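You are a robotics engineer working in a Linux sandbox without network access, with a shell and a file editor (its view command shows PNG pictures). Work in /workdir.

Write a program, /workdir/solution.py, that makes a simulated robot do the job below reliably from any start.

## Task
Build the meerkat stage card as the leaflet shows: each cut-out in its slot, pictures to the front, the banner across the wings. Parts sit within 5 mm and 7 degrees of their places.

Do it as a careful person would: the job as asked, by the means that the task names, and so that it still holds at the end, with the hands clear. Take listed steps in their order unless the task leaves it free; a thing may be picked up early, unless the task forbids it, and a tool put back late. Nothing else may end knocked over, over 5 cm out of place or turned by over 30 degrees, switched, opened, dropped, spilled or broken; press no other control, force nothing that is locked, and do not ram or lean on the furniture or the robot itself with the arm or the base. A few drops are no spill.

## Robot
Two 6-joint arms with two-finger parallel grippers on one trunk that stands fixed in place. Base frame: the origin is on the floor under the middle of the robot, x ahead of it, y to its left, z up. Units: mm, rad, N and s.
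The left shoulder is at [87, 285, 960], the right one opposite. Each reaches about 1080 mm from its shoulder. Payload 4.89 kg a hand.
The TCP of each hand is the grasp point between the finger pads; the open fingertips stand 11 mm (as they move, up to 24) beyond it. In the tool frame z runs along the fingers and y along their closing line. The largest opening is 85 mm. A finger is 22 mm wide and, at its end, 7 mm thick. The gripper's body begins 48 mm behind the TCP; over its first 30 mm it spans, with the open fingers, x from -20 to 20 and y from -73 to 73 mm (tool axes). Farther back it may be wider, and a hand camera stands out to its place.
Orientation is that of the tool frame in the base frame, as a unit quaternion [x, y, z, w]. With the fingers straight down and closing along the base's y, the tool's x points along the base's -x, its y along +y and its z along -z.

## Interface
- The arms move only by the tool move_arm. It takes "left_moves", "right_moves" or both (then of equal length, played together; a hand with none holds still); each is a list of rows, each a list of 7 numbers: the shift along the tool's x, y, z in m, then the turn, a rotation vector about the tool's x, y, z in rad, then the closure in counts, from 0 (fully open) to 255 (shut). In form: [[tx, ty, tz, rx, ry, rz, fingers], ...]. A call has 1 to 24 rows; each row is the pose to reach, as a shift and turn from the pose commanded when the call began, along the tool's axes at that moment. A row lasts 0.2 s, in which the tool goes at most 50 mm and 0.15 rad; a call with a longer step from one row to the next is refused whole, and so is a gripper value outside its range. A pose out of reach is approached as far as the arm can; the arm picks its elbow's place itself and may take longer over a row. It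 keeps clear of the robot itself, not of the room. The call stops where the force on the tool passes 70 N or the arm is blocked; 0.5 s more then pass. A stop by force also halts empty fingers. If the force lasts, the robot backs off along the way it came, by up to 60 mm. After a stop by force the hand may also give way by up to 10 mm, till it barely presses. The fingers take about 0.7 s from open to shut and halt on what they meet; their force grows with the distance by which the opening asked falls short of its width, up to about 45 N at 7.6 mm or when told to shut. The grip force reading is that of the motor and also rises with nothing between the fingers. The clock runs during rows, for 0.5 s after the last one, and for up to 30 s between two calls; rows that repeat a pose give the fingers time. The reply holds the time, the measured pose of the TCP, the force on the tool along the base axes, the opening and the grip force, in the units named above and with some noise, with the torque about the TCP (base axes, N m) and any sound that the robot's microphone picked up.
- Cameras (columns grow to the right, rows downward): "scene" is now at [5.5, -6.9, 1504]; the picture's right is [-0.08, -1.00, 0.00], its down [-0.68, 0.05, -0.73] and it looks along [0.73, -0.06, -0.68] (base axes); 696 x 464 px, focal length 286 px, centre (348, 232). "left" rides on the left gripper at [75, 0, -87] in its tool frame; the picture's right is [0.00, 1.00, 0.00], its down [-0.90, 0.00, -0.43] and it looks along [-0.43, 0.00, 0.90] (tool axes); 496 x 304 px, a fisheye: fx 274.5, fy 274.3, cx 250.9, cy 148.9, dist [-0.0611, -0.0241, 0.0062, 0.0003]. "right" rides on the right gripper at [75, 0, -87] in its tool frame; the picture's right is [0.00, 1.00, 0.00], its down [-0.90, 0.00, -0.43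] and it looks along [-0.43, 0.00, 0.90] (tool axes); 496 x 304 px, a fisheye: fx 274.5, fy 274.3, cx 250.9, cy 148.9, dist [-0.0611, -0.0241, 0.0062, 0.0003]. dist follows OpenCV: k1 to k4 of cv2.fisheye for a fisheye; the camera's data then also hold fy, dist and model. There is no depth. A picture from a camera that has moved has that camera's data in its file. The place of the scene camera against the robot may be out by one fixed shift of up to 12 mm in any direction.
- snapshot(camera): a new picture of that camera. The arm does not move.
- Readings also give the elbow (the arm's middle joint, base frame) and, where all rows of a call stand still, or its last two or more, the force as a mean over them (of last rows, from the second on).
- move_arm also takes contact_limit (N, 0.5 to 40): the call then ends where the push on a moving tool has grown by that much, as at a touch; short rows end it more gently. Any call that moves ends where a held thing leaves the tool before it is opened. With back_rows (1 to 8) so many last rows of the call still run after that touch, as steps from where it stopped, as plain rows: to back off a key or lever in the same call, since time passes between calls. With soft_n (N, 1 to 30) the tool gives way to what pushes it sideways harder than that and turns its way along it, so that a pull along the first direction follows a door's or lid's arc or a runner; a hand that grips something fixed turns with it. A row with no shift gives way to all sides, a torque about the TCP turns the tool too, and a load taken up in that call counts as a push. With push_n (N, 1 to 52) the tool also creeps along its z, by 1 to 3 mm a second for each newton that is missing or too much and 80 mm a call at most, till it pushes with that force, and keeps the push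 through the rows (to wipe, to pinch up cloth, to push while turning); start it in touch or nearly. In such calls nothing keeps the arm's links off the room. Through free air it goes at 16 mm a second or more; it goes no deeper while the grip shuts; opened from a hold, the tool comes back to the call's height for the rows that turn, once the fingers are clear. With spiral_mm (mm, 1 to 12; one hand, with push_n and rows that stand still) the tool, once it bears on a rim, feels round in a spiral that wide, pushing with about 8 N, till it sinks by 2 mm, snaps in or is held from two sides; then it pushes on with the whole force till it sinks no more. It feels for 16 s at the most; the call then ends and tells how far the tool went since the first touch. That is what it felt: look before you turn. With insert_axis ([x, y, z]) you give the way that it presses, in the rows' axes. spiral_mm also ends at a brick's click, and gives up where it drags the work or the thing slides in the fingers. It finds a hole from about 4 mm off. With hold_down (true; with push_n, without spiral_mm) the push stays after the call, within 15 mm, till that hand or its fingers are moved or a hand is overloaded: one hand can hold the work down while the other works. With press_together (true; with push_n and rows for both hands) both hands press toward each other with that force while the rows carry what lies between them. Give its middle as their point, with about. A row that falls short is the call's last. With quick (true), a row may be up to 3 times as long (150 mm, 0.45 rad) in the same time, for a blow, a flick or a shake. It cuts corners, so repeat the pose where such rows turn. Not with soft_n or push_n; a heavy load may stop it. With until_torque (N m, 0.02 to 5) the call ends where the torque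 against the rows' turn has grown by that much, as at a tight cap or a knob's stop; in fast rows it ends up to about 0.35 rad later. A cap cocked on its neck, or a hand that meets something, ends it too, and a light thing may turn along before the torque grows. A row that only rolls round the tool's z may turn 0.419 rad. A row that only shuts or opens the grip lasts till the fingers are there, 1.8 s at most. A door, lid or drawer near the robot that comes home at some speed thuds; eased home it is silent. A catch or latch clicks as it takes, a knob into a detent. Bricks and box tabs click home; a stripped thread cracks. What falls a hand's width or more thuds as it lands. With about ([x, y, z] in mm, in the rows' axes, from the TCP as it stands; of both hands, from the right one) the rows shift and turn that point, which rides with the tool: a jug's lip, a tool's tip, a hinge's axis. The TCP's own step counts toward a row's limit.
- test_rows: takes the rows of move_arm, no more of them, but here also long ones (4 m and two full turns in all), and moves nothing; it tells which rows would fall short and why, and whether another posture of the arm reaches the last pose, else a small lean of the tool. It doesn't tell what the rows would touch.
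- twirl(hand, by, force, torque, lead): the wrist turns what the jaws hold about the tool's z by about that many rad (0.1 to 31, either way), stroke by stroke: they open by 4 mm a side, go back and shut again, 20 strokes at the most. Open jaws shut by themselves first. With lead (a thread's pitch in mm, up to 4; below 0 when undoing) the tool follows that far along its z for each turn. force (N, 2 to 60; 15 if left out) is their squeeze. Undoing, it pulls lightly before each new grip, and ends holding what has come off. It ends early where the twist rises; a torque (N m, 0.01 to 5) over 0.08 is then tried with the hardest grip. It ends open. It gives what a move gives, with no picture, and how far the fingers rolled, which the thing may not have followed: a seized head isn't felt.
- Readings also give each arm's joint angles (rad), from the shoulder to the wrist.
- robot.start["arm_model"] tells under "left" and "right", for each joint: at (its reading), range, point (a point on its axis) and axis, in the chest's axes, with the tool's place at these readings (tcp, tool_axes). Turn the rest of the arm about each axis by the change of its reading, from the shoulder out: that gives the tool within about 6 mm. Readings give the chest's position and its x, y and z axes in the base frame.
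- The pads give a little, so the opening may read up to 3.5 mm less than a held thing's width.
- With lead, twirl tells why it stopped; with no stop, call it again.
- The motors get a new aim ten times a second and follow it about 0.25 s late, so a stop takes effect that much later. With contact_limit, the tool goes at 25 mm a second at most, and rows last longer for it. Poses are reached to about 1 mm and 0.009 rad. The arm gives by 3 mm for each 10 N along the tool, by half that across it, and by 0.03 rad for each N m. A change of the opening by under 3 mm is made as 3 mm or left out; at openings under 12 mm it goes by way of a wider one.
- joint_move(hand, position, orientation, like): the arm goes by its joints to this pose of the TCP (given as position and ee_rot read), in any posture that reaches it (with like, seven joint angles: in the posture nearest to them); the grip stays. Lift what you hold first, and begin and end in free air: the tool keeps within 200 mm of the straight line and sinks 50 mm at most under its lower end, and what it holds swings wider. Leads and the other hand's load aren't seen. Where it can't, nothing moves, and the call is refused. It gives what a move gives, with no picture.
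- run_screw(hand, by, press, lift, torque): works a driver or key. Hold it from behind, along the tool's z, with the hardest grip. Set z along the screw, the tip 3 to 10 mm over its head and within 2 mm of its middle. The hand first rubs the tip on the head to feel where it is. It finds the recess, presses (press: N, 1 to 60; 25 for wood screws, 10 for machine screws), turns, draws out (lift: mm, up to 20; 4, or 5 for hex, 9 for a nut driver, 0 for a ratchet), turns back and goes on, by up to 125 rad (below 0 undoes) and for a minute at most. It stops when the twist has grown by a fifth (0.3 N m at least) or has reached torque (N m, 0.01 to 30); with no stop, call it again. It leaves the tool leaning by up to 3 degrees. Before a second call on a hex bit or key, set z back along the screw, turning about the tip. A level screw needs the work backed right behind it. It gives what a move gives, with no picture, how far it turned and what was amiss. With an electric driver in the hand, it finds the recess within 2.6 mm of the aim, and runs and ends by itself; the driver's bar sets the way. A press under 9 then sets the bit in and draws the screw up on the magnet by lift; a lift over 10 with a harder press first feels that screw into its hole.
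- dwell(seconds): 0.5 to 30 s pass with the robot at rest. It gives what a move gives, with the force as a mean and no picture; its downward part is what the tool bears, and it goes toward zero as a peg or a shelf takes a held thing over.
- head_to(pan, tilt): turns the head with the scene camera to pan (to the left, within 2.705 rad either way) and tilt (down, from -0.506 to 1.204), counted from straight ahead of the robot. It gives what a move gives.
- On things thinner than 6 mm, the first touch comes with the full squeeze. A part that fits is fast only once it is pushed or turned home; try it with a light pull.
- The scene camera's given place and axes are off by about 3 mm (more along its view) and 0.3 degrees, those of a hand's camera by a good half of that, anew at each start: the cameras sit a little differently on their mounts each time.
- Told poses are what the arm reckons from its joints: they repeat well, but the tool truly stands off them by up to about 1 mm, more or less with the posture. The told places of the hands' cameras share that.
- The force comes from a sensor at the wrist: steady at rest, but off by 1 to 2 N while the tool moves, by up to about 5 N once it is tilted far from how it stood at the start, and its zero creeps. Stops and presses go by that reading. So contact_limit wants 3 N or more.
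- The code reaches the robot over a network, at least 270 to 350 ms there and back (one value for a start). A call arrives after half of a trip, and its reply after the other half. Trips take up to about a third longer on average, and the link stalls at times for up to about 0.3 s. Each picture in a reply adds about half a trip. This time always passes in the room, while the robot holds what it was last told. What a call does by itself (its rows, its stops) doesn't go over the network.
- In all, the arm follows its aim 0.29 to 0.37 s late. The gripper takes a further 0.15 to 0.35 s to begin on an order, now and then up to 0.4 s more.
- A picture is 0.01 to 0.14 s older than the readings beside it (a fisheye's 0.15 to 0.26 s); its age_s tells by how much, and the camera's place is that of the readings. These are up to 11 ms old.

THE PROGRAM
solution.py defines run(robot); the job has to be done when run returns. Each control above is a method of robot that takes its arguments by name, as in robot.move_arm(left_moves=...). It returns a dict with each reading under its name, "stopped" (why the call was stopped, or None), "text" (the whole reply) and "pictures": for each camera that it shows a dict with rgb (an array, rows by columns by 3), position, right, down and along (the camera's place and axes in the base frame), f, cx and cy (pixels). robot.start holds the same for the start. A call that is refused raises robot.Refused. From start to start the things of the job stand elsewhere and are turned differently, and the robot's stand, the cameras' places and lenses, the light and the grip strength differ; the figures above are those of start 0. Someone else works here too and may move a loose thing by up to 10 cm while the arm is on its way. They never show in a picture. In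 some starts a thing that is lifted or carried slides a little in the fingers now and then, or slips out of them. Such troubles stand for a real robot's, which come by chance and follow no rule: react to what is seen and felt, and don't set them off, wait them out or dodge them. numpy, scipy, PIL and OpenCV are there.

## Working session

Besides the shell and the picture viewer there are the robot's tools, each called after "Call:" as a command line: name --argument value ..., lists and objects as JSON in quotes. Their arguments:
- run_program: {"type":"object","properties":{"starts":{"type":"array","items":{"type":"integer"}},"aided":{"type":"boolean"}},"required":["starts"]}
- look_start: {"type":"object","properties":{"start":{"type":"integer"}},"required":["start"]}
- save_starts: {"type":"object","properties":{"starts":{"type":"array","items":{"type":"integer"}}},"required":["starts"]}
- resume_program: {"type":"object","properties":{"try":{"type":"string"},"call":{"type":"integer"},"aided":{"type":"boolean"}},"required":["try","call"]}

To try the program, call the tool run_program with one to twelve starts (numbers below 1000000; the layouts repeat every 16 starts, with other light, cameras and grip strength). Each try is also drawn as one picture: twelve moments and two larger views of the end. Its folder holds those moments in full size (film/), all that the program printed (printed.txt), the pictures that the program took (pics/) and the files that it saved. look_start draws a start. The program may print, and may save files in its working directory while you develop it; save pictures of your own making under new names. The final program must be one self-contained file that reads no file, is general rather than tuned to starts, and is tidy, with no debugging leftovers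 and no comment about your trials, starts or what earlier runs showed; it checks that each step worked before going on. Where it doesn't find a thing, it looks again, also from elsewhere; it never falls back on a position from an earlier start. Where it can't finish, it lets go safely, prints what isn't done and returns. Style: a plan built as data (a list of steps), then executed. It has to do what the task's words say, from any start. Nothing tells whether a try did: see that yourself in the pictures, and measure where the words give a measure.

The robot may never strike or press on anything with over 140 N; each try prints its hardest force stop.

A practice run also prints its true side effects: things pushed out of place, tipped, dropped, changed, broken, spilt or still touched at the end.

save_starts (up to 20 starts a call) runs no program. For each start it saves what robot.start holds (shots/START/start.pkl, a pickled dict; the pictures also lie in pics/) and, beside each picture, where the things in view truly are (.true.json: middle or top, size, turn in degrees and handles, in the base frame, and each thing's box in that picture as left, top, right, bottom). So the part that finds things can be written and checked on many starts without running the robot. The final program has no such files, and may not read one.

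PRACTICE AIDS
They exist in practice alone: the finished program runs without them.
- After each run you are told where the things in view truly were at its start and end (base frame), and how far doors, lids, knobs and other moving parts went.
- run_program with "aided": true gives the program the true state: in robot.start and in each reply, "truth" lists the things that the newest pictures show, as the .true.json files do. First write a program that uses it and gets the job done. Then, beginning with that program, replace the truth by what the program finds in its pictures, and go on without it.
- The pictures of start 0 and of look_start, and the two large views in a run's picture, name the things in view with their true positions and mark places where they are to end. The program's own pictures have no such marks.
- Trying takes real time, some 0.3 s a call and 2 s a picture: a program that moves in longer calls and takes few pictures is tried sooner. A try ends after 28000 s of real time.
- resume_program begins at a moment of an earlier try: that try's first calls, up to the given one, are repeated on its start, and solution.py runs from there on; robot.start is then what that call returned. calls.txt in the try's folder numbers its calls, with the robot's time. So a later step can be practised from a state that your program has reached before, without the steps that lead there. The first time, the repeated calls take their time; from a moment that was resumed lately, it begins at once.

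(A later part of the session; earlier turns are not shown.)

View /workdir/pics/a.png

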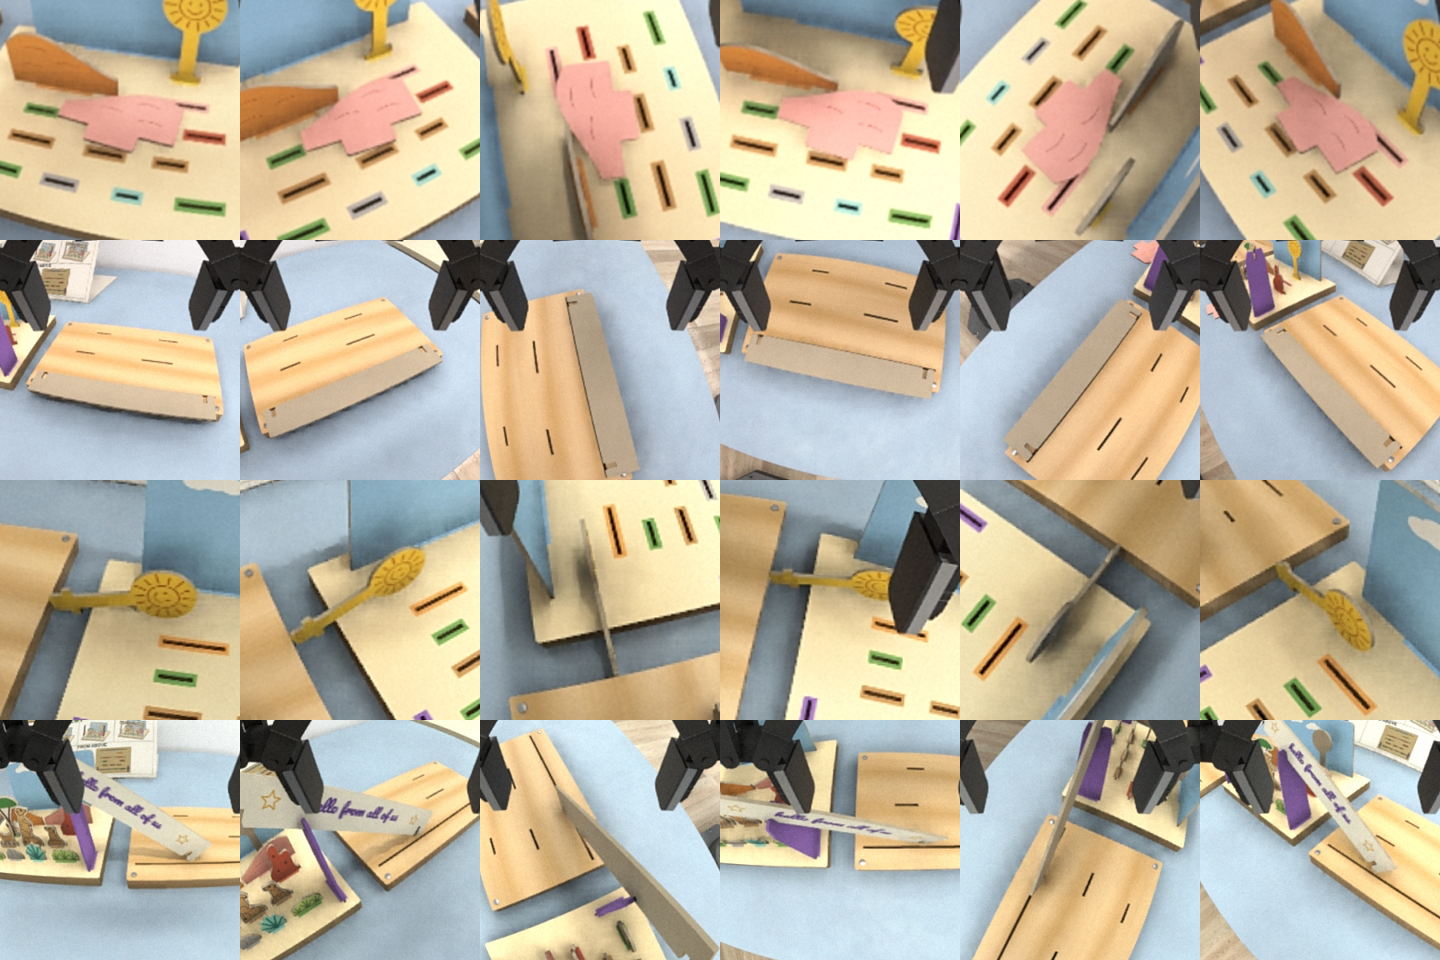

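```bash
cd /workdir && wc -l src/*.py && cat src/a_kit.py src/b_card.py
```

```text
  188 src/a_kit.py
  292 src/b_card.py
  355 src/c_view.py
  134 src/d_arm.py
  256 src/e_stage.py
  425 src/f_job.py
   58 src/g_plan.py
   59 src/z_dev.py
 1767 total
"""Builds the meerkat stage card.

The plinth, the racks and the cut-outs are found by matching their outlines in
the pictures.  A plan of steps in the leaflet's order is then made and carried
out.  One hand carries a cut-out and sees it edge-on over its slot, the other
looks at its face; the last fraction of a millimetre is found by feel.

Units are mm, rad and N.  Poses are 4 x 4 matrices.  A flat thing's own frame
has u to the right, v up its face and n out of its face; a cut-out's origin is
in the middle of its shoulders, the plinth's and a rack's in the middle of the top.
"""
from contextlib import suppress
from dataclasses import dataclass, field
from functools import cached_property, partial
from itertools import islice, product

import cv2
import numpy as np
from scipy.ndimage import gaussian_filter1d
from scipy.spatial.transform import Rotation


# ------------------------------------------------------------------ the kit

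def mirrored(half):
    return [(-u, v) for u, v in half] + [(u, v) for u, v in half[::-1] if u]


@dataclass
class Shape:
    tab: float              # width of the tab
    tint: tuple             # log(red / green), log(blue / green), against the plinth's top
    figure: list            # outline of the coloured figure, clockwise
    margin: float = 0.0     # white card around the figure
    plain: bool = False     # its cut edges have about the colour of its face
    two_faced: bool = False  # its back looks like its face


THICKNESS = 3.0
TAB_DEPTH = 14.0
WING_NOTCH = 16.0
SHAPES = {
    "sky": Shape(90, (-0.30, 0.36), mirrored([(95, 0), (95, 106), (93, 110), (89, 112)])),
    "sun": Shape(16, (0.13, -0.78), mirrored([
        (13, 0), (13, 7), (6, 7), (6, 52), (13, 55), (19, 61), (22.3, 68.5), (23, 75), (21.5, 82),
        (17, 89.5), (11, 94), (4, 96.7)])),
    "high dune": Shape(44, (0.34, -0.43), [
        (-45, 0), (-45, 40), (-40, 45), (-32, 49.5), (-22, 52), (-12, 50.5), (-2, 46), (10, 39),
        (22, 30), (34, 22.5), (45, 17.5), (45, 0)]),
    "low dune": Shape(38, (0.30, 0.08), [
        (-45, 0), (-45, 15.5), (-30, 21.5), (-15, 30), (0, 37), (10, 40), (22, 41.3), (34, 39),
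        (45, 33), (45, 0)]),
    "tree": Shape(22, (-0.40, -0.33), [
        (-2, -1), (-1.5, 15), (-2, 30), (-5, 42), (-10, 54), (-16, 62), (-31, 62.3), (-33.5, 64.5),
        (-32, 69), (-22, 76), (-10, 80.5), (2, 81.7), (14, 80), (25, 74.5), (32, 68), (33.5, 64.5),
        (31, 62.3), (17, 62), (10, 52), (5, 40), (3, 30), (3.5, 15), (2, -1)], 2.5),
    "termite mound": Shape(26, (0.61, -0.08), [
        (-20.5, 0), (-21.3, 13), (-19, 20), (-12, 27.5), (-8.5, 33), (-7.7, 40), (-7.5, 52),
        (-5, 57.5), (0, 60), (3, 58.5), (4, 54), (4, 42), (6, 39.8), (12, 41), (14.5, 40),
        (15.5, 34), (14.5, 12), (15.5, 7.5), (21, 7), (21, 0)]),
    "trotting meerkat": Shape(30, (0.18, -0.19), [
        (-11.5, 3), (-8, 7), (-7.5, 12), (-11, 18), (-18, 22), (-20.5, 25.5), (-19, 27.5),
        (-10, 29.7), (-5, 28), (-3, 24), (8, 25), (13, 24), (16.5, 29), (17.5, 38), (15.5, 46.5),
        (17.5, 48.5), (20.3, 44), (20.3, 32), (19, 24), (16.5, 18), (17.5, 4), (11, 3), (12, 8),
        (9, 12.5), (-2, 12.5), (-4, 7), (-8, 3)], 2.5),
    "standing meerkat": Shape(24, (0.18, -0.19), [
        (-19, 3), (-19, 8), (-16.5, 16), (-14, 26), (-13, 38), (-10, 50), (-6, 58), (-6, 64),
        (-7.5, 69), (-5, 73.5), (0, 75), (7, 72), (12, 71.5), (13, 68.5), (10, 65.5), (5, 63.5),
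        (6, 55), (11, 49), (13.5, 43), (11, 40.5), (8, 42), (7, 30), (3.5, 23), (9, 19), (16, 15),
        (18.7, 9), (17, 3.5), (12, 2), (0, 3.7), (-14, 2.3)], 2.5),
    "meerkat pup": Shape(19, (0.18, -0.19), [
        (-14.3, 3), (-13, 8), (-8.5, 12.5), (-7.5, 20), (-6, 28), (-11, 34), (-10.5, 37), (-3, 37),
        (3, 35), (5.3, 30.5), (4.5, 26), (6.5, 13), (12, 8), (14, 3.5), (12, 2.5), (0, 3.3)], 2.5),
    "grass": Shape(28, (-0.17, -0.30), mirrored([
        (21, 0), (21, 7), (18, 13.5), (13.5, 18.5), (7, 20), (0, 22)])),
    "boulder": Shape(20, (-0.02, 0.13), mirrored([
        (18.5, 0), (18.2, 7), (15.5, 13), (11, 18), (5.5, 21), (0, 21.7)]), plain=True),
    "aloe": Shape(14, (-0.49, 0.10), mirrored([
        (15, 0), (15, 10), (18, 13), (18, 16.5), (15, 19), (11.5, 20), (12, 26), (9, 28), (4, 28),
        (2.5, 32), (0, 33)])),
    "wing": Shape(30, (0.22, 0.71), mirrored([
        (21, 0), (16, 104), (12, 120), (5, 120), (2, 116), (2, 104)]), plain=True, two_faced=True),
    "banner": Shape(0, (-0.02, 0.11), mirrored([
        (105.5, -14), (107.5, -9), (107.5, 0), (112.5, 0), (112.5, -9), (114.5, -14), (124, -14),
        (124, 24)]), plain=True),
}

# The leaflet, in its order: the shape, its place on the plinth (u, v, height) and its turn.
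LEAFLET = [
    ("sky", (0, 78, 0), 0), ("sun", (48, 50, 0), 0),
    ("high dune", (-48, 22, 0), 0), ("low dune", (48, 22, 0), 0),
    ("termite mound", (68, -6, 0), 0), ("tree", (-58, -6, 0), 0),
    ("trotting meerkat", (-56, -34, 0), 0), ("meerkat pup", (46, -34, 0), 0),
    ("standing meerkat", (0, -34, 0), 0),
    ("boulder", (-24, -64, 0), 0), ("aloe", (22, -64, 0), 0),
    ("grass", (-70, -64, 0), 0), ("grass", (70, -64, 0), 0),
    ("wing", (-110, -64, 0), np.pi / 2), ("wing", (110, -64, 0), -np.pi / 2),
    ("banner", (0, -64, 104), 0),
]
PLINTH_SIZE = (250, 190)
SLOT_BORDER = 3.0           # the printed frame of a slot stands out this far at its ends
RACK_SIZES = [(232, 272), (272, 165)]
BOARD_HEIGHT = 18.0
BACKDROP = (400, 300, 135)  # the leaflet: at most this wide and high, at least this far behind the plinth
RACK_TINT = (0.10, -0.12)
PLINTH_TINT = (0.09, -0.21)
BACK_TINT = (-0.01, 0.07)    # of bare card


# ----------------------------------------------------------------- geometry

UP = np.array([0.0, 0.0, 1.0])
NOTHING = np.zeros((0, 3))


def unit(vectors):
    return vectors / np.linalg.norm(vectors, axis=-1, keepdims=True)


def turn(vector):
    return Rotation.from_rotvec(vector).as_matrix()


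def turn_of(matrix):
    return Rotation.from_matrix(matrix[:3, :3]).as_rotvec()


def pose(position=(0, 0, 0), axes=np.eye(3)):
    result = np.eye(4)
    result[:3, :3], result[:3, 3] = axes, position
    return result


def shift(u=0.0, v=0.0, n=0.0, angle=0.0):
    """A shift along a frame's axes with a turn about the third."""
    return pose((u, v, n), turn((0, 0, angle)))


def small_move(x):
    """Three shifts in mm and three turns in mrad, as a pose."""
    return pose(x[:3], turn(np.asarray(x[3:6]) / 1000))


TURNED_OVER = pose(axes=turn((0, np.pi, 0)))
HALF_TURNS = turn(np.pi * np.eye(4, 3))     # about each axis, and none


def inverse(frame):
    return pose(-frame[:3, :3].T @ frame[:3, 3], frame[:3, :3].T)


def apply(frame, points):
    return np.asarray(points, float) @ frame[:3, :3].T + frame[:3, 3]


def lifted(frame, height):
    return pose(height * UP) @ frame


def upright(u, v, height=0.0, angle=0.0):
    """A card standing on a level top, in the frame of that top."""
    return shift(u, v, height, angle) @ pose(axes=turn((np.pi / 2, 0, 0)))


def flat(points, n=0.0):
    return np.column_stack([points, np.broadcast_to(n, len(points))])


def rectangle(width, height, u=0.0, v=0.0):
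    return [(u + a * width / 2, v + b * height / 2) for a, b in ((-1, -1), (-1, 1), (1, 1), (1, -1))]


def lattice(width, height):
    return flat(list(product(*[np.linspace(-a / 2, a / 2, round(a / 5)) for a in (width, height)])))


def edge_points(polygon, spacing, closed=True, inset=0.0):
    """Points along a clockwise outline, with their outward normals."""
    corners = np.array(polygon, float)
    points, normals = [], []
    for a, b in list(zip(corners, np.roll(corners, -1, 0)))[:None if closed else -1]:
        length = np.linalg.norm(b - a)
        along = (b - a) / length
        count = max(1, round((length - 2 * inset) / spacing))
        for k in range(count):
            points.append(a + along * (inset + (length - 2 * inset) * (k + 0.5) / count))
            normals.append((-along[1], along[0]))
    return np.array(points), np.array(normals)


# ----------------------------------------------------------------- patterns

@dataclass
class Pattern:
    """What a flat thing looks like, in its own frame."""
    points: np.ndarray      # on its edges
    normals: np.ndarray     # outward, at these points
    inner: np.ndarray       # points that have its tint
    tint: tuple
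    front: float = 0.0      # how far its face lies before its origin
    rim: np.ndarray = False  # the points where a cut edge in view adds to the outline
    dark: np.ndarray = False  # the points that lie on a dark line instead of an edge

    def seen_from(self, eye):
        """The edges in space; where a cut edge shows, the outline is that of the far face."""
        far = self.rim & (((eye[:2] - self.points) * self.normals).sum(1) > 0)
        return flat(self.points, np.where(far, -1, 1) * np.sign(eye[2]) * self.front)


def board_pattern(size, tint, slots=()):
    """A board's outline, with the middle lines of its slots and the ends of their printed frames."""
    edges, lines = [edge_points(rectangle(*size), 6, inset=2)], []
    for length, place in slots:
        def stroke(*ends):
            return edge_points(apply(place, flat(ends))[:, :2], 3, closed=False, inset=2)

        end = length / 2 + SLOT_BORDER
        edges += [stroke((-end, -5), (-end, 5)), stroke((end, 5), (end, -5))]
        lines.append(stroke((-length / 2, 0), (length / 2, 0)))
    points, normals = map(np.vstack, zip(*edges, *lines))
    inner, _ = edge_points(rectangle(size[0] - 14, size[1] - 14), 20)
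    return Pattern(points, normals, inner, tint, dark=np.arange(len(points)) >= sum(len(p) for p, _ in edges))


def plinth_pattern(empty):
    """The plinth with these entries of the leaflet still to be filled."""
    return board_pattern(PLINTH_SIZE, (0, 0), [(SHAPES[name].tab, shift(*place, angle))
                                               for name, place, angle in empty if SHAPES[name].tab])


BARE_PLINTH = board_pattern(PLINTH_SIZE, (0, 0))
PLINTH = plinth_pattern(LEAFLET)
RACKS = [board_pattern(size, RACK_TINT) for size in RACK_SIZES]


class Card:
    """What follows from a cut-out's shape: its area, its patterns and its grips."""
    CORNER = np.array([-130.0, -20.0])      # of the area's image, which has 2 pixels a mm

    def __init__(self, shape):
        self.shape = shape
        figure = np.array(shape.figure, float)
        self.area = coloured = self._filled(figure)
        if shape.margin:
            foot = max(shape.tab / 2 + 4, np.abs(figure[figure[:, 1] < 10, 0]).max() + shape.margin)
            self.area = cv2.dilate(coloured, cv2.getStructuringElement(cv2.MORPH_ELLIPSE, (11, 11)))
            self.area[:40] = 0
            self.area |= self._filled(rectangle(2 * foot, 7, 0, 3.5))
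        inner = self._cells(cv2.erode(coloured, np.ones((7, 7), np.uint8)), 2)
        inner = inner[inner[:, 1] > 3]
        inner = inner[::max(1, len(inner) // 40)]
        points, normals = edge_points(figure, max(1.5, cv2.arcLength(np.float32(figure), True) / 130))
        rim = np.full(len(points), shape.plain)

        def pattern(keep):
            return Pattern(points[keep], normals[keep], inner, shape.tint, THICKNESS / 2, rim[keep])

        self.standing = pattern(points[:, 1] > -0.1)
        if shape.tab:
            self.area = self.area | self._filled(rectangle(shape.tab, TAB_DEPTH, 0, -TAB_DEPTH / 2))
            corners = rectangle(shape.tab, TAB_DEPTH, 0, -TAB_DEPTH / 2)
            for k, spacing in ((0, 0.6), (2, 0.6), (3, 2.0)):
                side = edge_points([corners[k], corners[(k + 1) % 4]], spacing, closed=False, inset=2)
                points, normals = np.vstack([points, side[0]]), np.vstack([normals, side[1]])
                rim = np.append(rim, np.ones(len(side[0]), bool))
        self.whole = pattern((np.abs(points[:, 1]) > 0.1) | (np.abs(points[:, 0]) > shape.tab / 2 + 1))
        self.cells = self._cells(self.area, 2)
        contour = cv2.findContours(self.area, cv2.RETR_EXTERNAL, cv2.CHAIN_APPROX_NONE)[0][0][:, 0]
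        self.contour = contour / 2 + self.CORNER
        corners = cv2.approxPolyDP(np.float32(self.contour[::-1]), 0.6, True)[:, 0]
        points, normals = edge_points(corners, max(1.5, cv2.arcLength(corners, True) / 130))
        self.outline = Pattern(points, normals, inner, shape.tint if shape.two_faced else BACK_TINT,
                               THICKNESS / 2, True)
        self.cloud = flat(np.vstack([self._cells(self.area, 5), self.contour[::6]]))
        self.low, self.high = self.contour.min(0), self.contour.max(0)
        self.middle = np.append((self.low + self.high) / 2, 0)
        self.box = (self.middle[None], flat([(self.high - self.low) / 2], THICKNESS / 2))

    def _filled(self, polygon):
        image = np.zeros((300, 520), np.uint8)
        return cv2.fillPoly(image, [np.int32(np.round((np.array(polygon) - self.CORNER) * 2))], 1)

    def _cells(self, image, spacing):
        rows, columns = np.nonzero(image[::2 * spacing, ::2 * spacing])
        return np.column_stack([columns, rows]) * spacing + self.CORNER

    def shows_face(self, camera, frame, margin=0.0):
        before = apply(inverse(frame), camera[:3, 3])[2]
        return (abs(before) if self.shape.two_faced else before) > margin

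    def side_toward(self, camera, frame):
        return self.whole if self.shows_face(camera, frame) else self.outline

    def _face_grips(self, leans, areas, spacing, camera_sides):
        """Ways to take it by its faces: (merit, tool pose in the card's frame, width held)."""
        for lean in np.radians(leans):
            back, side = np.array([-np.sin(lean), np.cos(lean)]), np.array([np.cos(lean), np.sin(lean)])
            across, height = self.cells @ side, self.cells @ back
            for middle in np.arange(across.min() + 3, across.max() - 3, spacing * max(1, np.ptp(across) / 63)):
                strip = np.sort(height[np.abs(across - middle) <= PAD_WIDTH / 2])[::-1]
                for area in areas:
                    if len(strip) <= area // 4:
                        break
                    tip = strip[area // 4]
                    if strip[0] - tip > 30 or height[np.abs(across - middle) < 45].max() - tip > 70:
                        break
                    tips = middle * side + tip * back
                    lever = abs((tips + 6 * back)[0])
                    merit = 2 * np.log(area / 300) - 1.5 * min(abs(lean), 1.25) - lever / 25
                    for camera_side in camera_sides(lean):
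                        axes = tool_axes(np.append(camera_side * side, 0), np.append(-back, 0))
                        yield merit, pose(np.append(tips + tip_depth(THICKNESS) * back, 0), axes), THICKNESS

    def _edge_grips(self):
        """The same for two opposite edges, with the open fingertips poised just short of them."""
        for angle in np.radians(np.arange(0, 180, 10)):
            closing, side = np.array([np.cos(angle), np.sin(angle)]), np.array([-np.sin(angle), np.cos(angle)])
            span, across = self.contour @ closing, self.contour @ side
            for middle in np.arange(across.min(), across.max(), max(4, np.ptp(across) / 25)):
                pad, near = (np.abs(across - middle) <= PAD_WIDTH / 2 + margin for margin in (0, 3))
                low, high = span[pad].min(), span[pad].max()
                contacts = [across[pad & (np.abs(span - end) < 0.7)] for end in (low, high)]
                overlap = min(map(max, contacts)) - max(map(min, contacts))
                if high - low > WIDE - PLAY - 4 or np.ptp(span[near]) > high - low + 1 or overlap < 0:
                    continue
                merit = min(overlap, 12) / 8 - abs(middle - self.cells.mean(0) @ side) / 40 - 4
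                tips = np.append(middle * side + (low + high) / 2 * closing, 0)
                for face, camera_side, tilt in product((1, -1), (1, -1), (0, 0.5, -0.5)):
                    axes = tool_axes(np.append(camera_side * side, 0), face * UP) @ turn((0, tilt, 0))
                    poised = shift(n=-POISE - tip_depth(high - low + PLAY))
                    yield merit - abs(tilt), pose(tips, axes) @ poised, high - low

    @cached_property
    def grips(self):
        """For the card upright, the best first; a leaning hand has its camera on the upper side."""
        grips = self._face_grips(range(-70, 71, 10), (130, 200, 300, 450), 3,
                                 lambda lean: (1, -1) if abs(lean) < 0.3 else (np.sign(lean),))
        return sorted(grips, key=lambda entry: -entry[0])

    @cached_property
    def grips_all_round(self):
        grips = self._face_grips(range(-180, 180, 20), (130, 300), 6, lambda lean: (1, -1))
        return sorted([*grips, *self._edge_grips()], key=lambda entry: -entry[0])


CARDS = {name: Card(shape) for name, shape in SHAPES.items()}


# ------------------------------------------------------- the hand and the arm

PLAY = 10.0                                 # the fingers open this much wider than what they go round
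POISE = 2.5                                 # before a grip on edges, the tips wait this far from the card's middle
WIDE, NARROW, SHUT = 85.0, THICKNESS + PLAY, 0.0
PAD_WIDTH = 22.0
CAMERA = pose((75, 0, -87), turn((0, -np.radians(25.5), 0)) @ turn((0, 0, np.pi / 2)))
FINGERS_DOWN = np.diag([-1.0, 1.0, -1.0])


def tool_axes(x, z):
    return np.column_stack([x, np.cross(z, x), z])


def tip_depth(gap):
    """How far the fingertips stand beyond the TCP: they swing on links."""
    return np.sqrt(57.5 ** 2 - (gap / 2 - 5.5) ** 2) - 33.2


def hand_boxes(gap):
    """The hand as boxes in the tool frame: their middles and half sizes."""
    pad, tip = gap / 2, tip_depth(gap)
    swing = np.radians(39 - 46 * gap / WIDE)
    crank = np.array([30.6 + 31.7 * np.cos(swing), -83.5 + 31.7 * np.sin(swing)])
    knuckle, hinge = np.array([pad + 25.5, tip - 51]), np.array([pad + 7.5, tip - 44.5])
    half = [((0, pad + 3.7, tip - 4), (11, 3.7, 4)), ((0, pad + 6.3, tip - 24), (11, 6.3, 17))]
    for a, b, width, thickness in ((hinge, knuckle, 13, 4.5), (knuckle, crank, 13, 4.5),
                                   (hinge, (13, -77), 19.5, 6), (crank, (30, -84), 14, 6)):
        half += [((0, *point), (width, thickness, 5)) for point in np.linspace(a, b, 5)]
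    boxes = half + [((x, -y, z), size) for (x, y, z), size in half]
    boxes += [((0, 0, -80), (19, 43, 15)), ((0, 0, -122), (39, 43, 34)), ((0, 0, -230), (58, 58, 76)),
              ((-42, 0, -104), (15, 18, 20)), ((66, 0, -98), (30, 20, 22))]
    return tuple(np.array(column, float) for column in zip(*boxes))


def hand_cloud(tool, gap):
    """Points all over the hand, in the frame in which the tool pose is given."""
    points = []
    for middle, half in zip(*hand_boxes(gap)):
        count = np.ceil(2 * half / (6 if half.min() < 18 else 18)).astype(int) + 1
        grid = np.stack(np.meshgrid(*[np.linspace(-1, 1, n) for n in count]), -1).reshape(-1, 3)
        points.append(middle + half * grid[np.abs(grid).max(1) == 1])
    return apply(tool, np.vstack(points))


def clearance(frame, boxes, points, floor=-np.inf):
    """The least distance of boxes, given in a frame, from the points and from a level floor."""
    middles, halves = boxes
    least = min(40, (apply(frame, middles)[:, 2] - halves @ np.abs(frame[2, :3])).min() - floor)
    local = apply(inverse(frame), points)
    local = local[((local > (middles - halves).min(0) - least) & (local < (middles + halves).max(0) + least)).all(1)]
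    if not len(local):
        return least
    squares = sum(np.maximum(np.abs(local[:, k, None] - middles[:, k]) - halves[:, k], 0) ** 2 for k in range(3))
    return min(least, np.sqrt(squares.min()))


def attitude(tool):
    """A tool's lean from straight down (a level rotation vector) and its roll."""
    axis = np.cross(UP, -tool[:3, 2])
    lean = axis / np.sinc(np.arccos(np.clip(-tool[2, 2], -1, 1)) / np.pi)
    rest = turn(-lean) @ tool[:3, :3] @ FINGERS_DOWN
    return np.array([lean[0], lean[1], np.arctan2(rest[1, 0], rest[0, 0])])


def line(start, goal, stride):
    """Tool poses from start (left out) to goal; the roll never passes half a turn."""
    a, b = attitude(start), attitude(goal)
    way = goal[:3, 3] - start[:3, 3]
    count = int(np.ceil(max(np.linalg.norm(way) / stride,
                            (np.linalg.norm((b - a)[:2]) + abs(b[2] - a[2])) / 0.13, 1)))
    poses = []
    for share in np.arange(1, count + 1) / count:
        x, y, roll = a + share * (b - a)
        poses.append(pose(start[:3, 3] + share * way, turn((x, y, 0)) @ turn((0, 0, roll)) @ FINGERS_DOWN))
    return poses


def looking_at(target, heading, elevation, distance):
    """The tool pose from which the hand's camera looks at a point."""
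    along = turn((0, 0, np.radians(heading))) @ turn((0, np.radians(elevation), 0))
    camera = pose(target - distance * along[:, 0], along[:, [1, 2, 0]])
    return camera @ inverse(CAMERA)


class Linkage:
    """Where an arm's joints are for a tool pose, by the arm's model."""

    def __init__(self, start, side):
        model = start["arm_model"][side]
        point, across = np.array(model["point"]), np.array(model["axis"][1])
        fingers = np.array(model["tool_axes"][2])
        wrist = point[6] + fingers * ((point[5] - point[6]) @ fingers)
        self.base = point[0] + start["chest position"]
        self.offset = (wrist - point[0]) @ across
        self.upper, self.fore = (np.linalg.norm(np.cross(point[b] - point[a], across)) for a, b in ((1, 3), (3, 4)))
        self.inset = (wrist - point[4]) @ across
        self.knuckle = np.linalg.norm(wrist - point[5])
        self.hand = np.linalg.norm(model["tcp"] - wrist)

    def _wrist(self, tool):
        """The wrist's two crossings of axes, from the shoulder, and the elbow's axis; None near a singularity."""
        wrist = tool[:3, 3] - self.hand * tool[:3, 2] - self.base
        if np.hypot(*wrist[:2]) < 1.5 * abs(self.offset) or abs(attitude(tool)[2]) > np.radians(130):
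            return None
        heading = np.arctan2(wrist[1], wrist[0]) - np.arcsin(self.offset / np.hypot(*wrist[:2]))
        across = np.array([-np.sin(heading), np.cos(heading), 0.0])
        knuckle = np.cross(tool[:3, 2], across)
        if np.linalg.norm(knuckle) < 0.3:
            return None
        return wrist, wrist - self.knuckle * knuckle / np.linalg.norm(knuckle), across

    def reach(self, tool):
        """How far the pose lies within the arm's reach."""
        if self._wrist(tool) is None:
            return -np.inf
        _, knuckle, across = self._wrist(tool)
        return self.upper + self.fore - np.linalg.norm(knuckle - self.offset * across)

    def spine(self, tool):
        """Points along the middles of the links and the joints' housings, from the hand's root to the elbow."""
        if self._wrist(tool) is None:
            return apply(tool, [(0, 0, -self.hand)])
        wrist, knuckle, across = self._wrist(tool)
        end = knuckle - self.offset * across
        span = np.linalg.norm(end)
        rise = np.arccos(np.clip((span ** 2 + self.upper ** 2 - self.fore ** 2) / (2 * span * self.upper), -1, 1))
        elbow = turn(-rise * across) @ end * self.upper / span + (self.offset - self.inset) * across
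        cuff = knuckle - self.inset * across
        links = [(wrist + 100 * tool[:3, 2], wrist - 40 * tool[:3, 2]), (wrist, 1.5 * knuckle - 0.5 * wrist),
                 (knuckle, 1.3 * cuff - 0.3 * knuckle), (cuff, elbow)]
        return self.base + np.vstack([np.linspace(a, b, 10) for a, b in links])
```

```bash
cd /workdir && cat src/c_view.py
```

```text
# ------------------------------------------------------------------- vision

def tint_of(colours):
    return np.log((colours[..., ::2] + 8) / (colours[..., 1:2] + 8))


class View:
    """A picture, the place of its camera and the things that may block the sight."""

    def __init__(self, picture, mount=np.eye(4), white=(0, 0), blockers=NOTHING):
        axes = np.column_stack([picture[name] for name in ("right", "down", "along")])
        self.frame = pose(picture["position"], Rotation.from_matrix(axes).as_matrix()) @ mount
        self.focal = np.array([picture["f"], picture.get("fy", picture["f"])])
        self.centre = np.array([picture["cx"], picture["cy"]])
        self.fisheye = picture.get("dist")
        self.image = np.float32(picture["rgb"])
        self.white, self.blockers = np.array(white), blockers

    def project(self, points):
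        """The pixels of points that are given in the camera's frame."""
        side = np.hypot(points[..., 0], points[..., 1]) + 1e-9
        angle = np.minimum(np.arctan2(side, points[..., 2]), 1.3)
        if self.fisheye is None:
            radius = np.tan(angle)
        else:
            radius = angle * np.polyval([*self.fisheye[::-1], 1], angle ** 2)
        return points[..., :2] * (radius / side)[..., None] * self.focal + self.centre

    def pixels(self, points):
        return self.project(apply(inverse(self.frame), points))

    def shows(self, pixels, border=2):
        size = np.array(self.image.shape[1::-1]) - 1
        inside = ((pixels > border) & (pixels < size - border)).all(-1)
        if self.fisheye is not None:
            inside &= np.linalg.norm(pixels - self.centre, axis=-1) < 0.49 * size[0] - border
        return inside

    def colours(self, pixels):
        return cv2.remap(self.image, np.float32(pixels), None, cv2.INTER_CUBIC).clip(0, None)

    def free_range(self, known):
        """For each pixel, how far the sight reaches before it meets one of the known points."""
        ranges = np.float32(5000 * self.shows(np.dstack(np.indices(self.image.shape[:2])[::-1])))
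        points = np.vstack([known, self.blockers])
        spots = zip(np.linalg.norm(points - self.frame[:3, 3], axis=1), np.int32(np.round(self.pixels(points))).tolist())
        for span, pixel in sorted(spots, reverse=True):
            cv2.circle(ranges, pixel, round(min(3.5 * self.focal[0] / span, 30)), span, -1)
        return ranges


def edges_in(colours):
    """Squared, a slope tells an edge's direction whichever side is the brighter."""
    slope = cv2.Sobel(colours, -1, 1, 0) + 1j * cv2.Sobel(colours, -1, 0, 1)
    return (slope ** 2).sum(2) / ((np.abs(slope) ** 2).sum(2) + 60 ** 2)


def likeness(tints, tint):
    return np.exp(-((tints - np.float32(tint)) ** 2).sum(-1) / (2 * 0.2 ** 2))


def strangeness(views, surfaces):
    """For the pixels of each view, from -1 to 1: how unlike it is to the surface behind it, given by its outline."""
    labels = np.zeros((len(views), *views[0].image.shape[:2]), np.uint8)
    for (image, view), (label, outline) in product(zip(labels, views), enumerate(surfaces, 1)):
        cv2.fillPoly(image, [np.int32(np.round(view.pixels(outline)))], label)
    images = np.array([cv2.GaussianBlur(view.image, None, 0.8) for view in views])
    colours = np.concatenate([tint_of(images) / 0.09, np.log(images.sum(3, keepdims=True) + 24) / 0.4], 3)
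    result = np.zeros(labels.shape, np.float32)
    for label in np.unique(labels[labels > 0]):
        own = colours[labels == label]
        result[labels == label] = 1 - 2 * np.exp(-0.5 * ((own - np.median(own, 0)) ** 2).sum(1))
    return result


def hidden(eye, points, blockers):
    """Which points have a blocker in the line of sight."""
    distance = np.linalg.norm(points - eye, axis=1)
    others = np.float32(blockers - eye)
    along = others @ np.float32((points - eye) / distance[:, None]).T
    aside = (others ** 2).sum(1)[:, None] - along ** 2
    return ((aside < 4.5 ** 2) & (along > 25) & (along < distance - 1)).any(0)


@dataclass
class Match:
    frame: np.ndarray
    score: float


class Sweep:
    """Pictures drawn onto parallel planes of a frame, to slide patterns over them."""

    def __init__(self, views, frame, low, high, spacing, depths=(0.0,)):
        self.frame, self.low, self.spacing, self.depths = frame, np.array(low), spacing, depths
        grid = np.stack(np.meshgrid(*[np.arange(a, b, spacing) for a, b in zip(low, high)]), -1)
        self.edges = np.zeros((len(depths), *grid.shape[:2]), np.complex64)
        self.tints = np.zeros((*self.edges.shape, 2), np.float32)
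        for k, depth in enumerate(depths):
            points = apply(frame, np.dstack([grid, np.full(grid.shape[:2], depth)]))
            count = np.full(grid.shape[:2], 1e-6, np.float32)
            for view in views:
                pixels = view.pixels(points)
                shown, colours = view.shows(pixels), view.colours(pixels)
                self.edges[k] += shown * edges_in(colours)
                self.tints[k] += shown[..., None] * (tint_of(colours) - view.white)
                count += shown
            self.edges[k] /= np.maximum(count, 0.6 * len(views))
            self.tints[k] /= count[..., None]

    def forget(self, pattern, frame):
        """Wipes out a thing that has been found, so that its like can be found too."""
        u, _, depth = apply(inverse(self.frame), frame[:3, 3])
        columns = self.low[0] + self.spacing * np.arange(self.edges.shape[2])
        near = np.ix_(np.abs(self.depths - depth) < 14, np.arange(self.edges.shape[1]),
                      np.abs(columns - u) < np.abs(pattern.points[:, 0]).max() + 3)
        self.edges[near], self.tints[near] = 0, np.inf

    def best(self, pattern, angles=(0.0,), rows=None, tint_weight=0.5):
        """The best place of the pattern; rows bounds its v."""
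        alike = likeness(self.tints, pattern.tint)
        best = Match(self.frame, -np.inf)
        for angle in angles:
            spin = np.exp(1j * angle)
            cells = [np.round((group @ (1, 1j)) * spin / self.spacing) for group in (pattern.points, pattern.inner)]
            cells = [np.column_stack([group.real, group.imag]).astype(int) for group in cells]
            first = -np.vstack(cells).min(0)
            last = self.edges.shape[:0:-1] - np.vstack(cells).max(0)
            if rows is not None:
                bounds = np.round((np.array(rows) - self.low[1]) / self.spacing).astype(int)
                first[1], last[1] = max(first[1], bounds[0]), min(last[1], bounds[1] + 1)
            if (last <= first).any():
                continue

            def under(volume, cell):
                return volume[:, first[1] + cell[1]:last[1] + cell[1], first[0] + cell[0]:last[0] + cell[0]]

            ways = np.complex64(np.conj((pattern.normals @ (1, 1j)) * spin) ** 2)
            score = sum((under(self.edges, cell) * way).real for cell, way in zip(cells[0], ways)) / len(ways)
            if tint_weight:
                score += tint_weight * (sum(under(alike, cell) for cell in cells[1]) / len(cells[1]) - 0.5)
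            k, row, column = np.unravel_index(score.argmax(), score.shape)
            if score.max() > best.score:
                u, v = self.low + (first + (column, row)) * self.spacing
                best = Match(self.frame @ shift(u, v, self.depths[k] - pattern.front, angle), score.max())
        return best


def search_near(views, pattern, frame, window, angles, spacing=1.5, depths=(0.0,), tint_weight=0.5):
    """Slides and turns a pattern in its plane, by up to window from a guessed frame."""
    spun = np.concatenate([(pattern.points @ (1, 1j)) * np.exp(1j * angle) for angle in angles])
    low = np.array([spun.real.min(), spun.imag.min()]) - window
    high = np.array([spun.real.max(), spun.imag.max()]) + window
    sweep = Sweep(views, frame, low, high, spacing, np.add(depths, pattern.front))
    return sweep.best(pattern, angles, tint_weight=tint_weight)


@dataclass
class Scenery:
    """What is known to be in the pictures."""
    known: np.ndarray       # points whose edges and colours are explained
    solid: np.ndarray       # points that only block the sight
    surfaces: list          # outlines of plain surfaces, the lowest first
    ground: object          # gives the height of what lies under points


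class Space:
    """The unexplained edges and colours of several views, gathered in a box, to find a card in any pose."""
    CELLS = 1200000
    TRIES = 200000

    def __init__(self, views, card, low, high, scenery):
        self.card, self.low = card, low
        self.spacing = max(2.0, np.cbrt(np.prod(high - low) / self.CELLS))
        self.eyes = np.array([view.frame[:3, 3] for view in views])
        axes = [np.arange(a, b, self.spacing, np.float32) for a, b in zip(low, high)]
        grid = np.stack(np.meshgrid(*axes, indexing="ij"), -1)
        self.size, self.points = grid.shape[:3], grid.reshape(-1, 3)
        self.heights = self.points[:, 2] - scenery.ground(self.points)
        self.edges = np.zeros((len(self.points), 3, 3), np.float32)     # d @ edges @ d: support for a tangent d
        self.tints = np.zeros((len(self.points), len(views), 2), np.float32)    # likeness to the back, the face
        self.filled = np.zeros(len(self.points), np.float32)                    # how far the views agree on that
        strange = strangeness(views, scenery.surfaces)
        seen = sum(self._gather(k, view, strange[k], scenery) for k, view in enumerate(views))
        count = np.float32(0.6 * seen + 0.4 * len(views))
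        self.edges /= count[:, None, None]
        self.filled /= count
        self.edges[self.heights < -2] = -0.4 * np.eye(3)
        shell = ((self.points < low + self.spacing / 2) | (self.points >= high - self.spacing)).any(1)
        self.edges[shell], self.tints[shell], self.filled[shell] = -0.1 * np.eye(3), 0, 0

    def _gather(self, k, view, strange, scenery):
        """Adds a view, and tells how much it counts at each point."""
        pixels = np.float32(view.pixels(self.points)).reshape(self.size[0], -1, 2)
        rays = self.points - self.eyes[k]
        to_known, to_solid = (cv2.remap(view.free_range(points), pixels, None, cv2.INTER_NEAREST).ravel()
                              - np.linalg.norm(rays, axis=1) for points in (scenery.known, scenery.solid))
        unexplained = (to_solid > 0) & (to_known > 1000)
        weight = 0.6 * ((to_solid > 0) & (to_known > 2)) + 0.4 * unexplained
        edges, tints = edges_in(view.image), tint_of(view.image) - view.white
        back, face = (np.float32(likeness(tints, side.tint)) for side in (self.card.outline, self.card.whole))
        maps = cv2.GaussianBlur(np.float32(np.dstack([edges.real, edges.imag, back, face])), None, 1.0)
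        values = cv2.remap(maps, pixels, None, cv2.INTER_LINEAR).reshape(-1, 4) * weight[:, None]
        self.filled += unexplained * cv2.remap(np.maximum(strange, face - 1.4), pixels, None, cv2.INTER_LINEAR).ravel()
        self.tints[:, k], edges = values[:, 2:], values[:, 0] - 1j * values[:, 1]
        active = np.abs(edges) > 0.03
        right = unit(np.cross(view.frame[:3, 1], rays[active]))
        across = np.complex64((right + 1j * np.cross(unit(rays[active]), right)) * np.sqrt(edges[active, None]))
        self.edges[active] -= (across[:, :, None] * across[:, None]).real
        return weight

    def _cells(self, points, turns, places):
        cells = np.rint((points @ turns.transpose(0, 2, 1) + (places - self.low)[:, None]) / self.spacing)
        return np.ravel_multi_index(np.moveaxis(cells.astype(int), -1, 0), self.size, mode="clip")

    def _likeness(self, cells, turns, places):
        """Of these cells to that side of the card which each view has."""
        facing = np.einsum("nvi,ni->nv", unit(self.eyes - places[:, None]), turns[:, :, 2])
        back, face = self.tints[cells].mean(1).transpose(2, 0, 1)
        return (facing * np.where(facing > 0, face, -back)).mean(1)

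    def support(self, turns, places, thinning=1):
        """How well each of these frames of the card agrees with the views, and with resting on something."""
        outline = self.card.outline
        points, normals = flat(outline.points[::thinning]), flat(outline.normals[::thinning])
        tangents = np.float32(np.cross(UP, normals) @ turns.transpose(0, 2, 1))
        rim, inner, around = (self._cells(group, turns, places)
                              for group in (points, flat(outline.inner[::thinning]), (points + 6 * normals)[::3]))
        return (np.einsum("npi,npij,npj->n", tangents, self.edges[rim], tangents) / len(points)
                + 0.4 * self._likeness(inner, turns, places) - 0.32 * self._likeness(around, turns, places)
                + 0.3 * self.filled[inner].mean(1) - 0.09 * self.filled[around].mean(1)
                - 0.008 * (self.heights[rim].min(1) - 3).clip(0, 10))

    def support_of(self, frame):
        return self.support(frame[None, :3, :3], frame[None, :3, 3])[0]

    def right_way_round(self, frame):
        """The frame of a symmetric card, turned over if the tints of its sides say so."""
        frames = np.array([frame, frame @ TURNED_OVER])
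        turns, places = frames[:, :3, :3], frames[:, :3, 3]
        return frames[self._likeness(self._cells(flat(self.card.outline.inner), turns, places), turns, places).argmax()]

    def guesses(self):
        """Lays the card against strong edges at random, and shakes the best tries into place."""
        random = np.random.default_rng(0)
        points, normals = flat(self.card.outline.points), flat(self.card.outline.normals)
        tangents, middle = np.cross(UP, normals), self.card.middle
        radius = np.linalg.norm(points - middle, axis=1).mean()
        promise = (self.edges ** 2).sum((1, 2)) * (self.heights > -2) * self.tints.max(2).mean(1)
        strong = np.argsort(-promise * np.exp(2 * self.filled))[:20000]
        strengths, directions = np.linalg.eigh(self.edges[strong])
        weights = np.float64(strengths[:, 2].clip(1e-3)) ** 3
        seeds = random.choice(len(strong), self.TRIES, p=weights / weights.sum())
        own = random.choice(len(points), self.TRIES)
        along = directions[seeds, :, 2] * random.choice((-1, 1), (self.TRIES, 1))
        face = random.normal(size=along.shape) * np.where(random.random((self.TRIES, 1)) < 0.25, (0.01, 0.01, 1), 1)
        face = unit(np.cross(along, np.cross(along, face)))
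        turns = (along[:, :, None] * tangents[own, None] + face[:, :, None] * UP
                 + np.cross(along, face)[:, :, None] * normals[own, None])
        places = self.points[strong[seeds]] - np.einsum("nij,nj->ni", turns, points[own])
        scores = np.hstack([self.support(*batch, 4) for batch in zip(np.split(turns, 40), np.split(places, 40))])
        for age, (count, size) in enumerate(np.geomspace((2000, 3), (24, 0.4), 60)):
            if age % 15 == 14:
                flipped = (turns[:, None] @ HALF_TURNS).reshape(-1, 3, 3)
                turns, places = flipped, (places + turns @ middle).repeat(4, 0) - flipped @ middle
                scores = self.support(turns, places, 2)
            order = np.argsort(-scores)[:4000]
            kinds = np.hstack([(places + turns @ middle) / 12, 1.5 * turns[:, :, 1], 1.5 * turns[:, :, 2]])
            best = order[np.sort(np.unique(np.round(kinds[order]), axis=0, return_index=True)[1])[:int(count)]].repeat(8)
            own = random.choice(len(points), len(best))
            shape = (2, len(best), 1)       # now and then it rolls round one of its edges, or slides along it
            bold = random.normal(0, 0.4 * radius, shape) * (random.random(shape) < 0.25) * tangents[own]
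            spin, slide = (random.normal(0, 0.7 * size, bold.shape) + bold) * (np.arange(len(best)) % 8 > 0)[:, None]
            pivots = places[best] + np.einsum("nij,nj->ni", turns[best], points[own] + slide)
            turns = turns[best] @ turn(spin / radius)
            places = pivots - np.einsum("nij,nj->ni", turns, points[own])
            scores = self.support(turns, places, 2)
            best = scores.reshape(-1, 8).argmax(1) + np.arange(0, len(scores), 8)
            turns, places, scores = turns[best], places[best], scores[best]
        return sorted(map(pose, places, turns), key=self.support_of, reverse=True)


def degrees(limit, step):
    return np.radians(np.arange(-limit, limit + step / 2, step))


class Marks:
    """Where a view has the edges of a pattern, looked for within some pixels of a guess."""

    def __init__(self, view, camera, pattern, frame, reach, blockers):
        self.view = view
        points = pattern.seen_from(apply(inverse(frame), camera[:3, 3]))
        local = inverse(camera) @ frame
        pixels = view.project(apply(local, points))
        shown = view.shows(pixels, reach + 3)
        shown[shown] = ~hidden(camera[:3, 3], apply(frame, points[shown]), np.vstack([view.blockers, blockers]))
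        self.points, self.normals, pixels = points[shown], flat(pattern.normals[shown]), pixels[shown]
        along = view.project(apply(local, self.points + np.cross(UP, self.normals))) - pixels
        self.across = along[:, ::-1] * (1, -1) / np.linalg.norm(along, axis=1, keepdims=True)
        self.pixels, self.found = pixels, np.zeros(len(pixels), bool)
        if len(pixels):
            steps = np.arange(-reach - 2, reach + 2.01, 0.5)
            profile = view.colours(pixels[:, None] + steps[:, None] * self.across[:, None])
            slope = np.linalg.norm(gaussian_filter1d(profile, 1.2, axis=1, order=1, mode="nearest"), axis=2)
            valley = gaussian_filter1d(profile.sum(2), 3, axis=1, order=2, mode="nearest")
            slope = np.where(np.broadcast_to(pattern.dark, shown.shape)[shown, None], valley, slope)
            before, here, after = slope[:, 3:-5], slope[:, 4:-4], slope[:, 5:-3]
            peaks = here * (here >= before) * (here > after) * np.exp(-0.5 * (steps[4:-4] / reach) ** 2)
            at = np.arange(len(pixels)), peaks.argmax(1)
            self.found = peaks[at] > 2
            fraction = (before[at] - after[at]) / np.minimum(before[at] - 2 * here[at] + after[at], -1e-6)
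            self.pixels = pixels + (steps[4:-4][at[1]] + 0.25 * fraction.clip(-1, 1))[:, None] * self.across

    def misfit(self, local, growth):
        pixels = self.view.project(apply(local, self.points + growth * self.normals))
        return ((pixels - self.pixels) * self.across).sum(1)[self.found]


def fit(views, pattern, frame, spread, reaches=(4, 2.5, 1.5), mount_spread=np.zeros(6), blockers=NOTHING):
    """Draws a pattern onto the edges in the views.

    spread tells how far the frame may be off (mm and mrad), mount_spread the
    same of the camera.  Returns the match, scored by the share of the edges in
    sight that agree with it, and the camera's correction.
    """
    scale = np.concatenate([spread, mount_spread, [0.4]])
    free = np.flatnonzero(scale)
    x = np.zeros(13)

    def misfit(x):
        thing, mount = frame @ small_move(x[:6]), small_move(x[6:12])
        return np.concatenate([m.misfit(inverse(m.view.frame @ mount) @ thing, x[12]) for m in marks])

    for reach in reaches:
        marks = [Marks(view, view.frame @ small_move(x[6:12]), pattern, frame @ small_move(x[:6]), reach, blockers)
                 for view in views]
        errors = misfit(x)
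        slopes = np.column_stack([misfit(x + 0.01 * step) - errors for step in np.diag(scale)[free]]) / 0.01
        for _ in range(4):
            weighted = slopes.T / (1 + (3 * errors / reach) ** 2)
            x[free] -= scale[free] * np.linalg.solve(weighted @ slopes + np.eye(len(free)),
                                                     weighted @ errors + x[free] / scale[free])
            errors = misfit(x)
    in_sight = np.vstack([m.normals[:, :2] for m in marks]) ** 2
    agreeing = in_sight[np.concatenate([m.found for m in marks])][np.abs(errors) < 1]
    overall = len(agreeing) / max(len(in_sight), 0.12 * len(pattern.points))
    each_way = (agreeing.sum(0) + 5 * overall) / (in_sight.sum(0) + 5)
    return Match(frame @ small_move(x[:6]), min(overall, *each_way)), small_move(x[6:12])


def levelled(frame, height=None):
    """A board's frame laid level."""
    return shift(*frame[:2, 3], frame[2, 3] if height is None else height, np.arctan2(frame[1, 0], frame[0, 0]))
```

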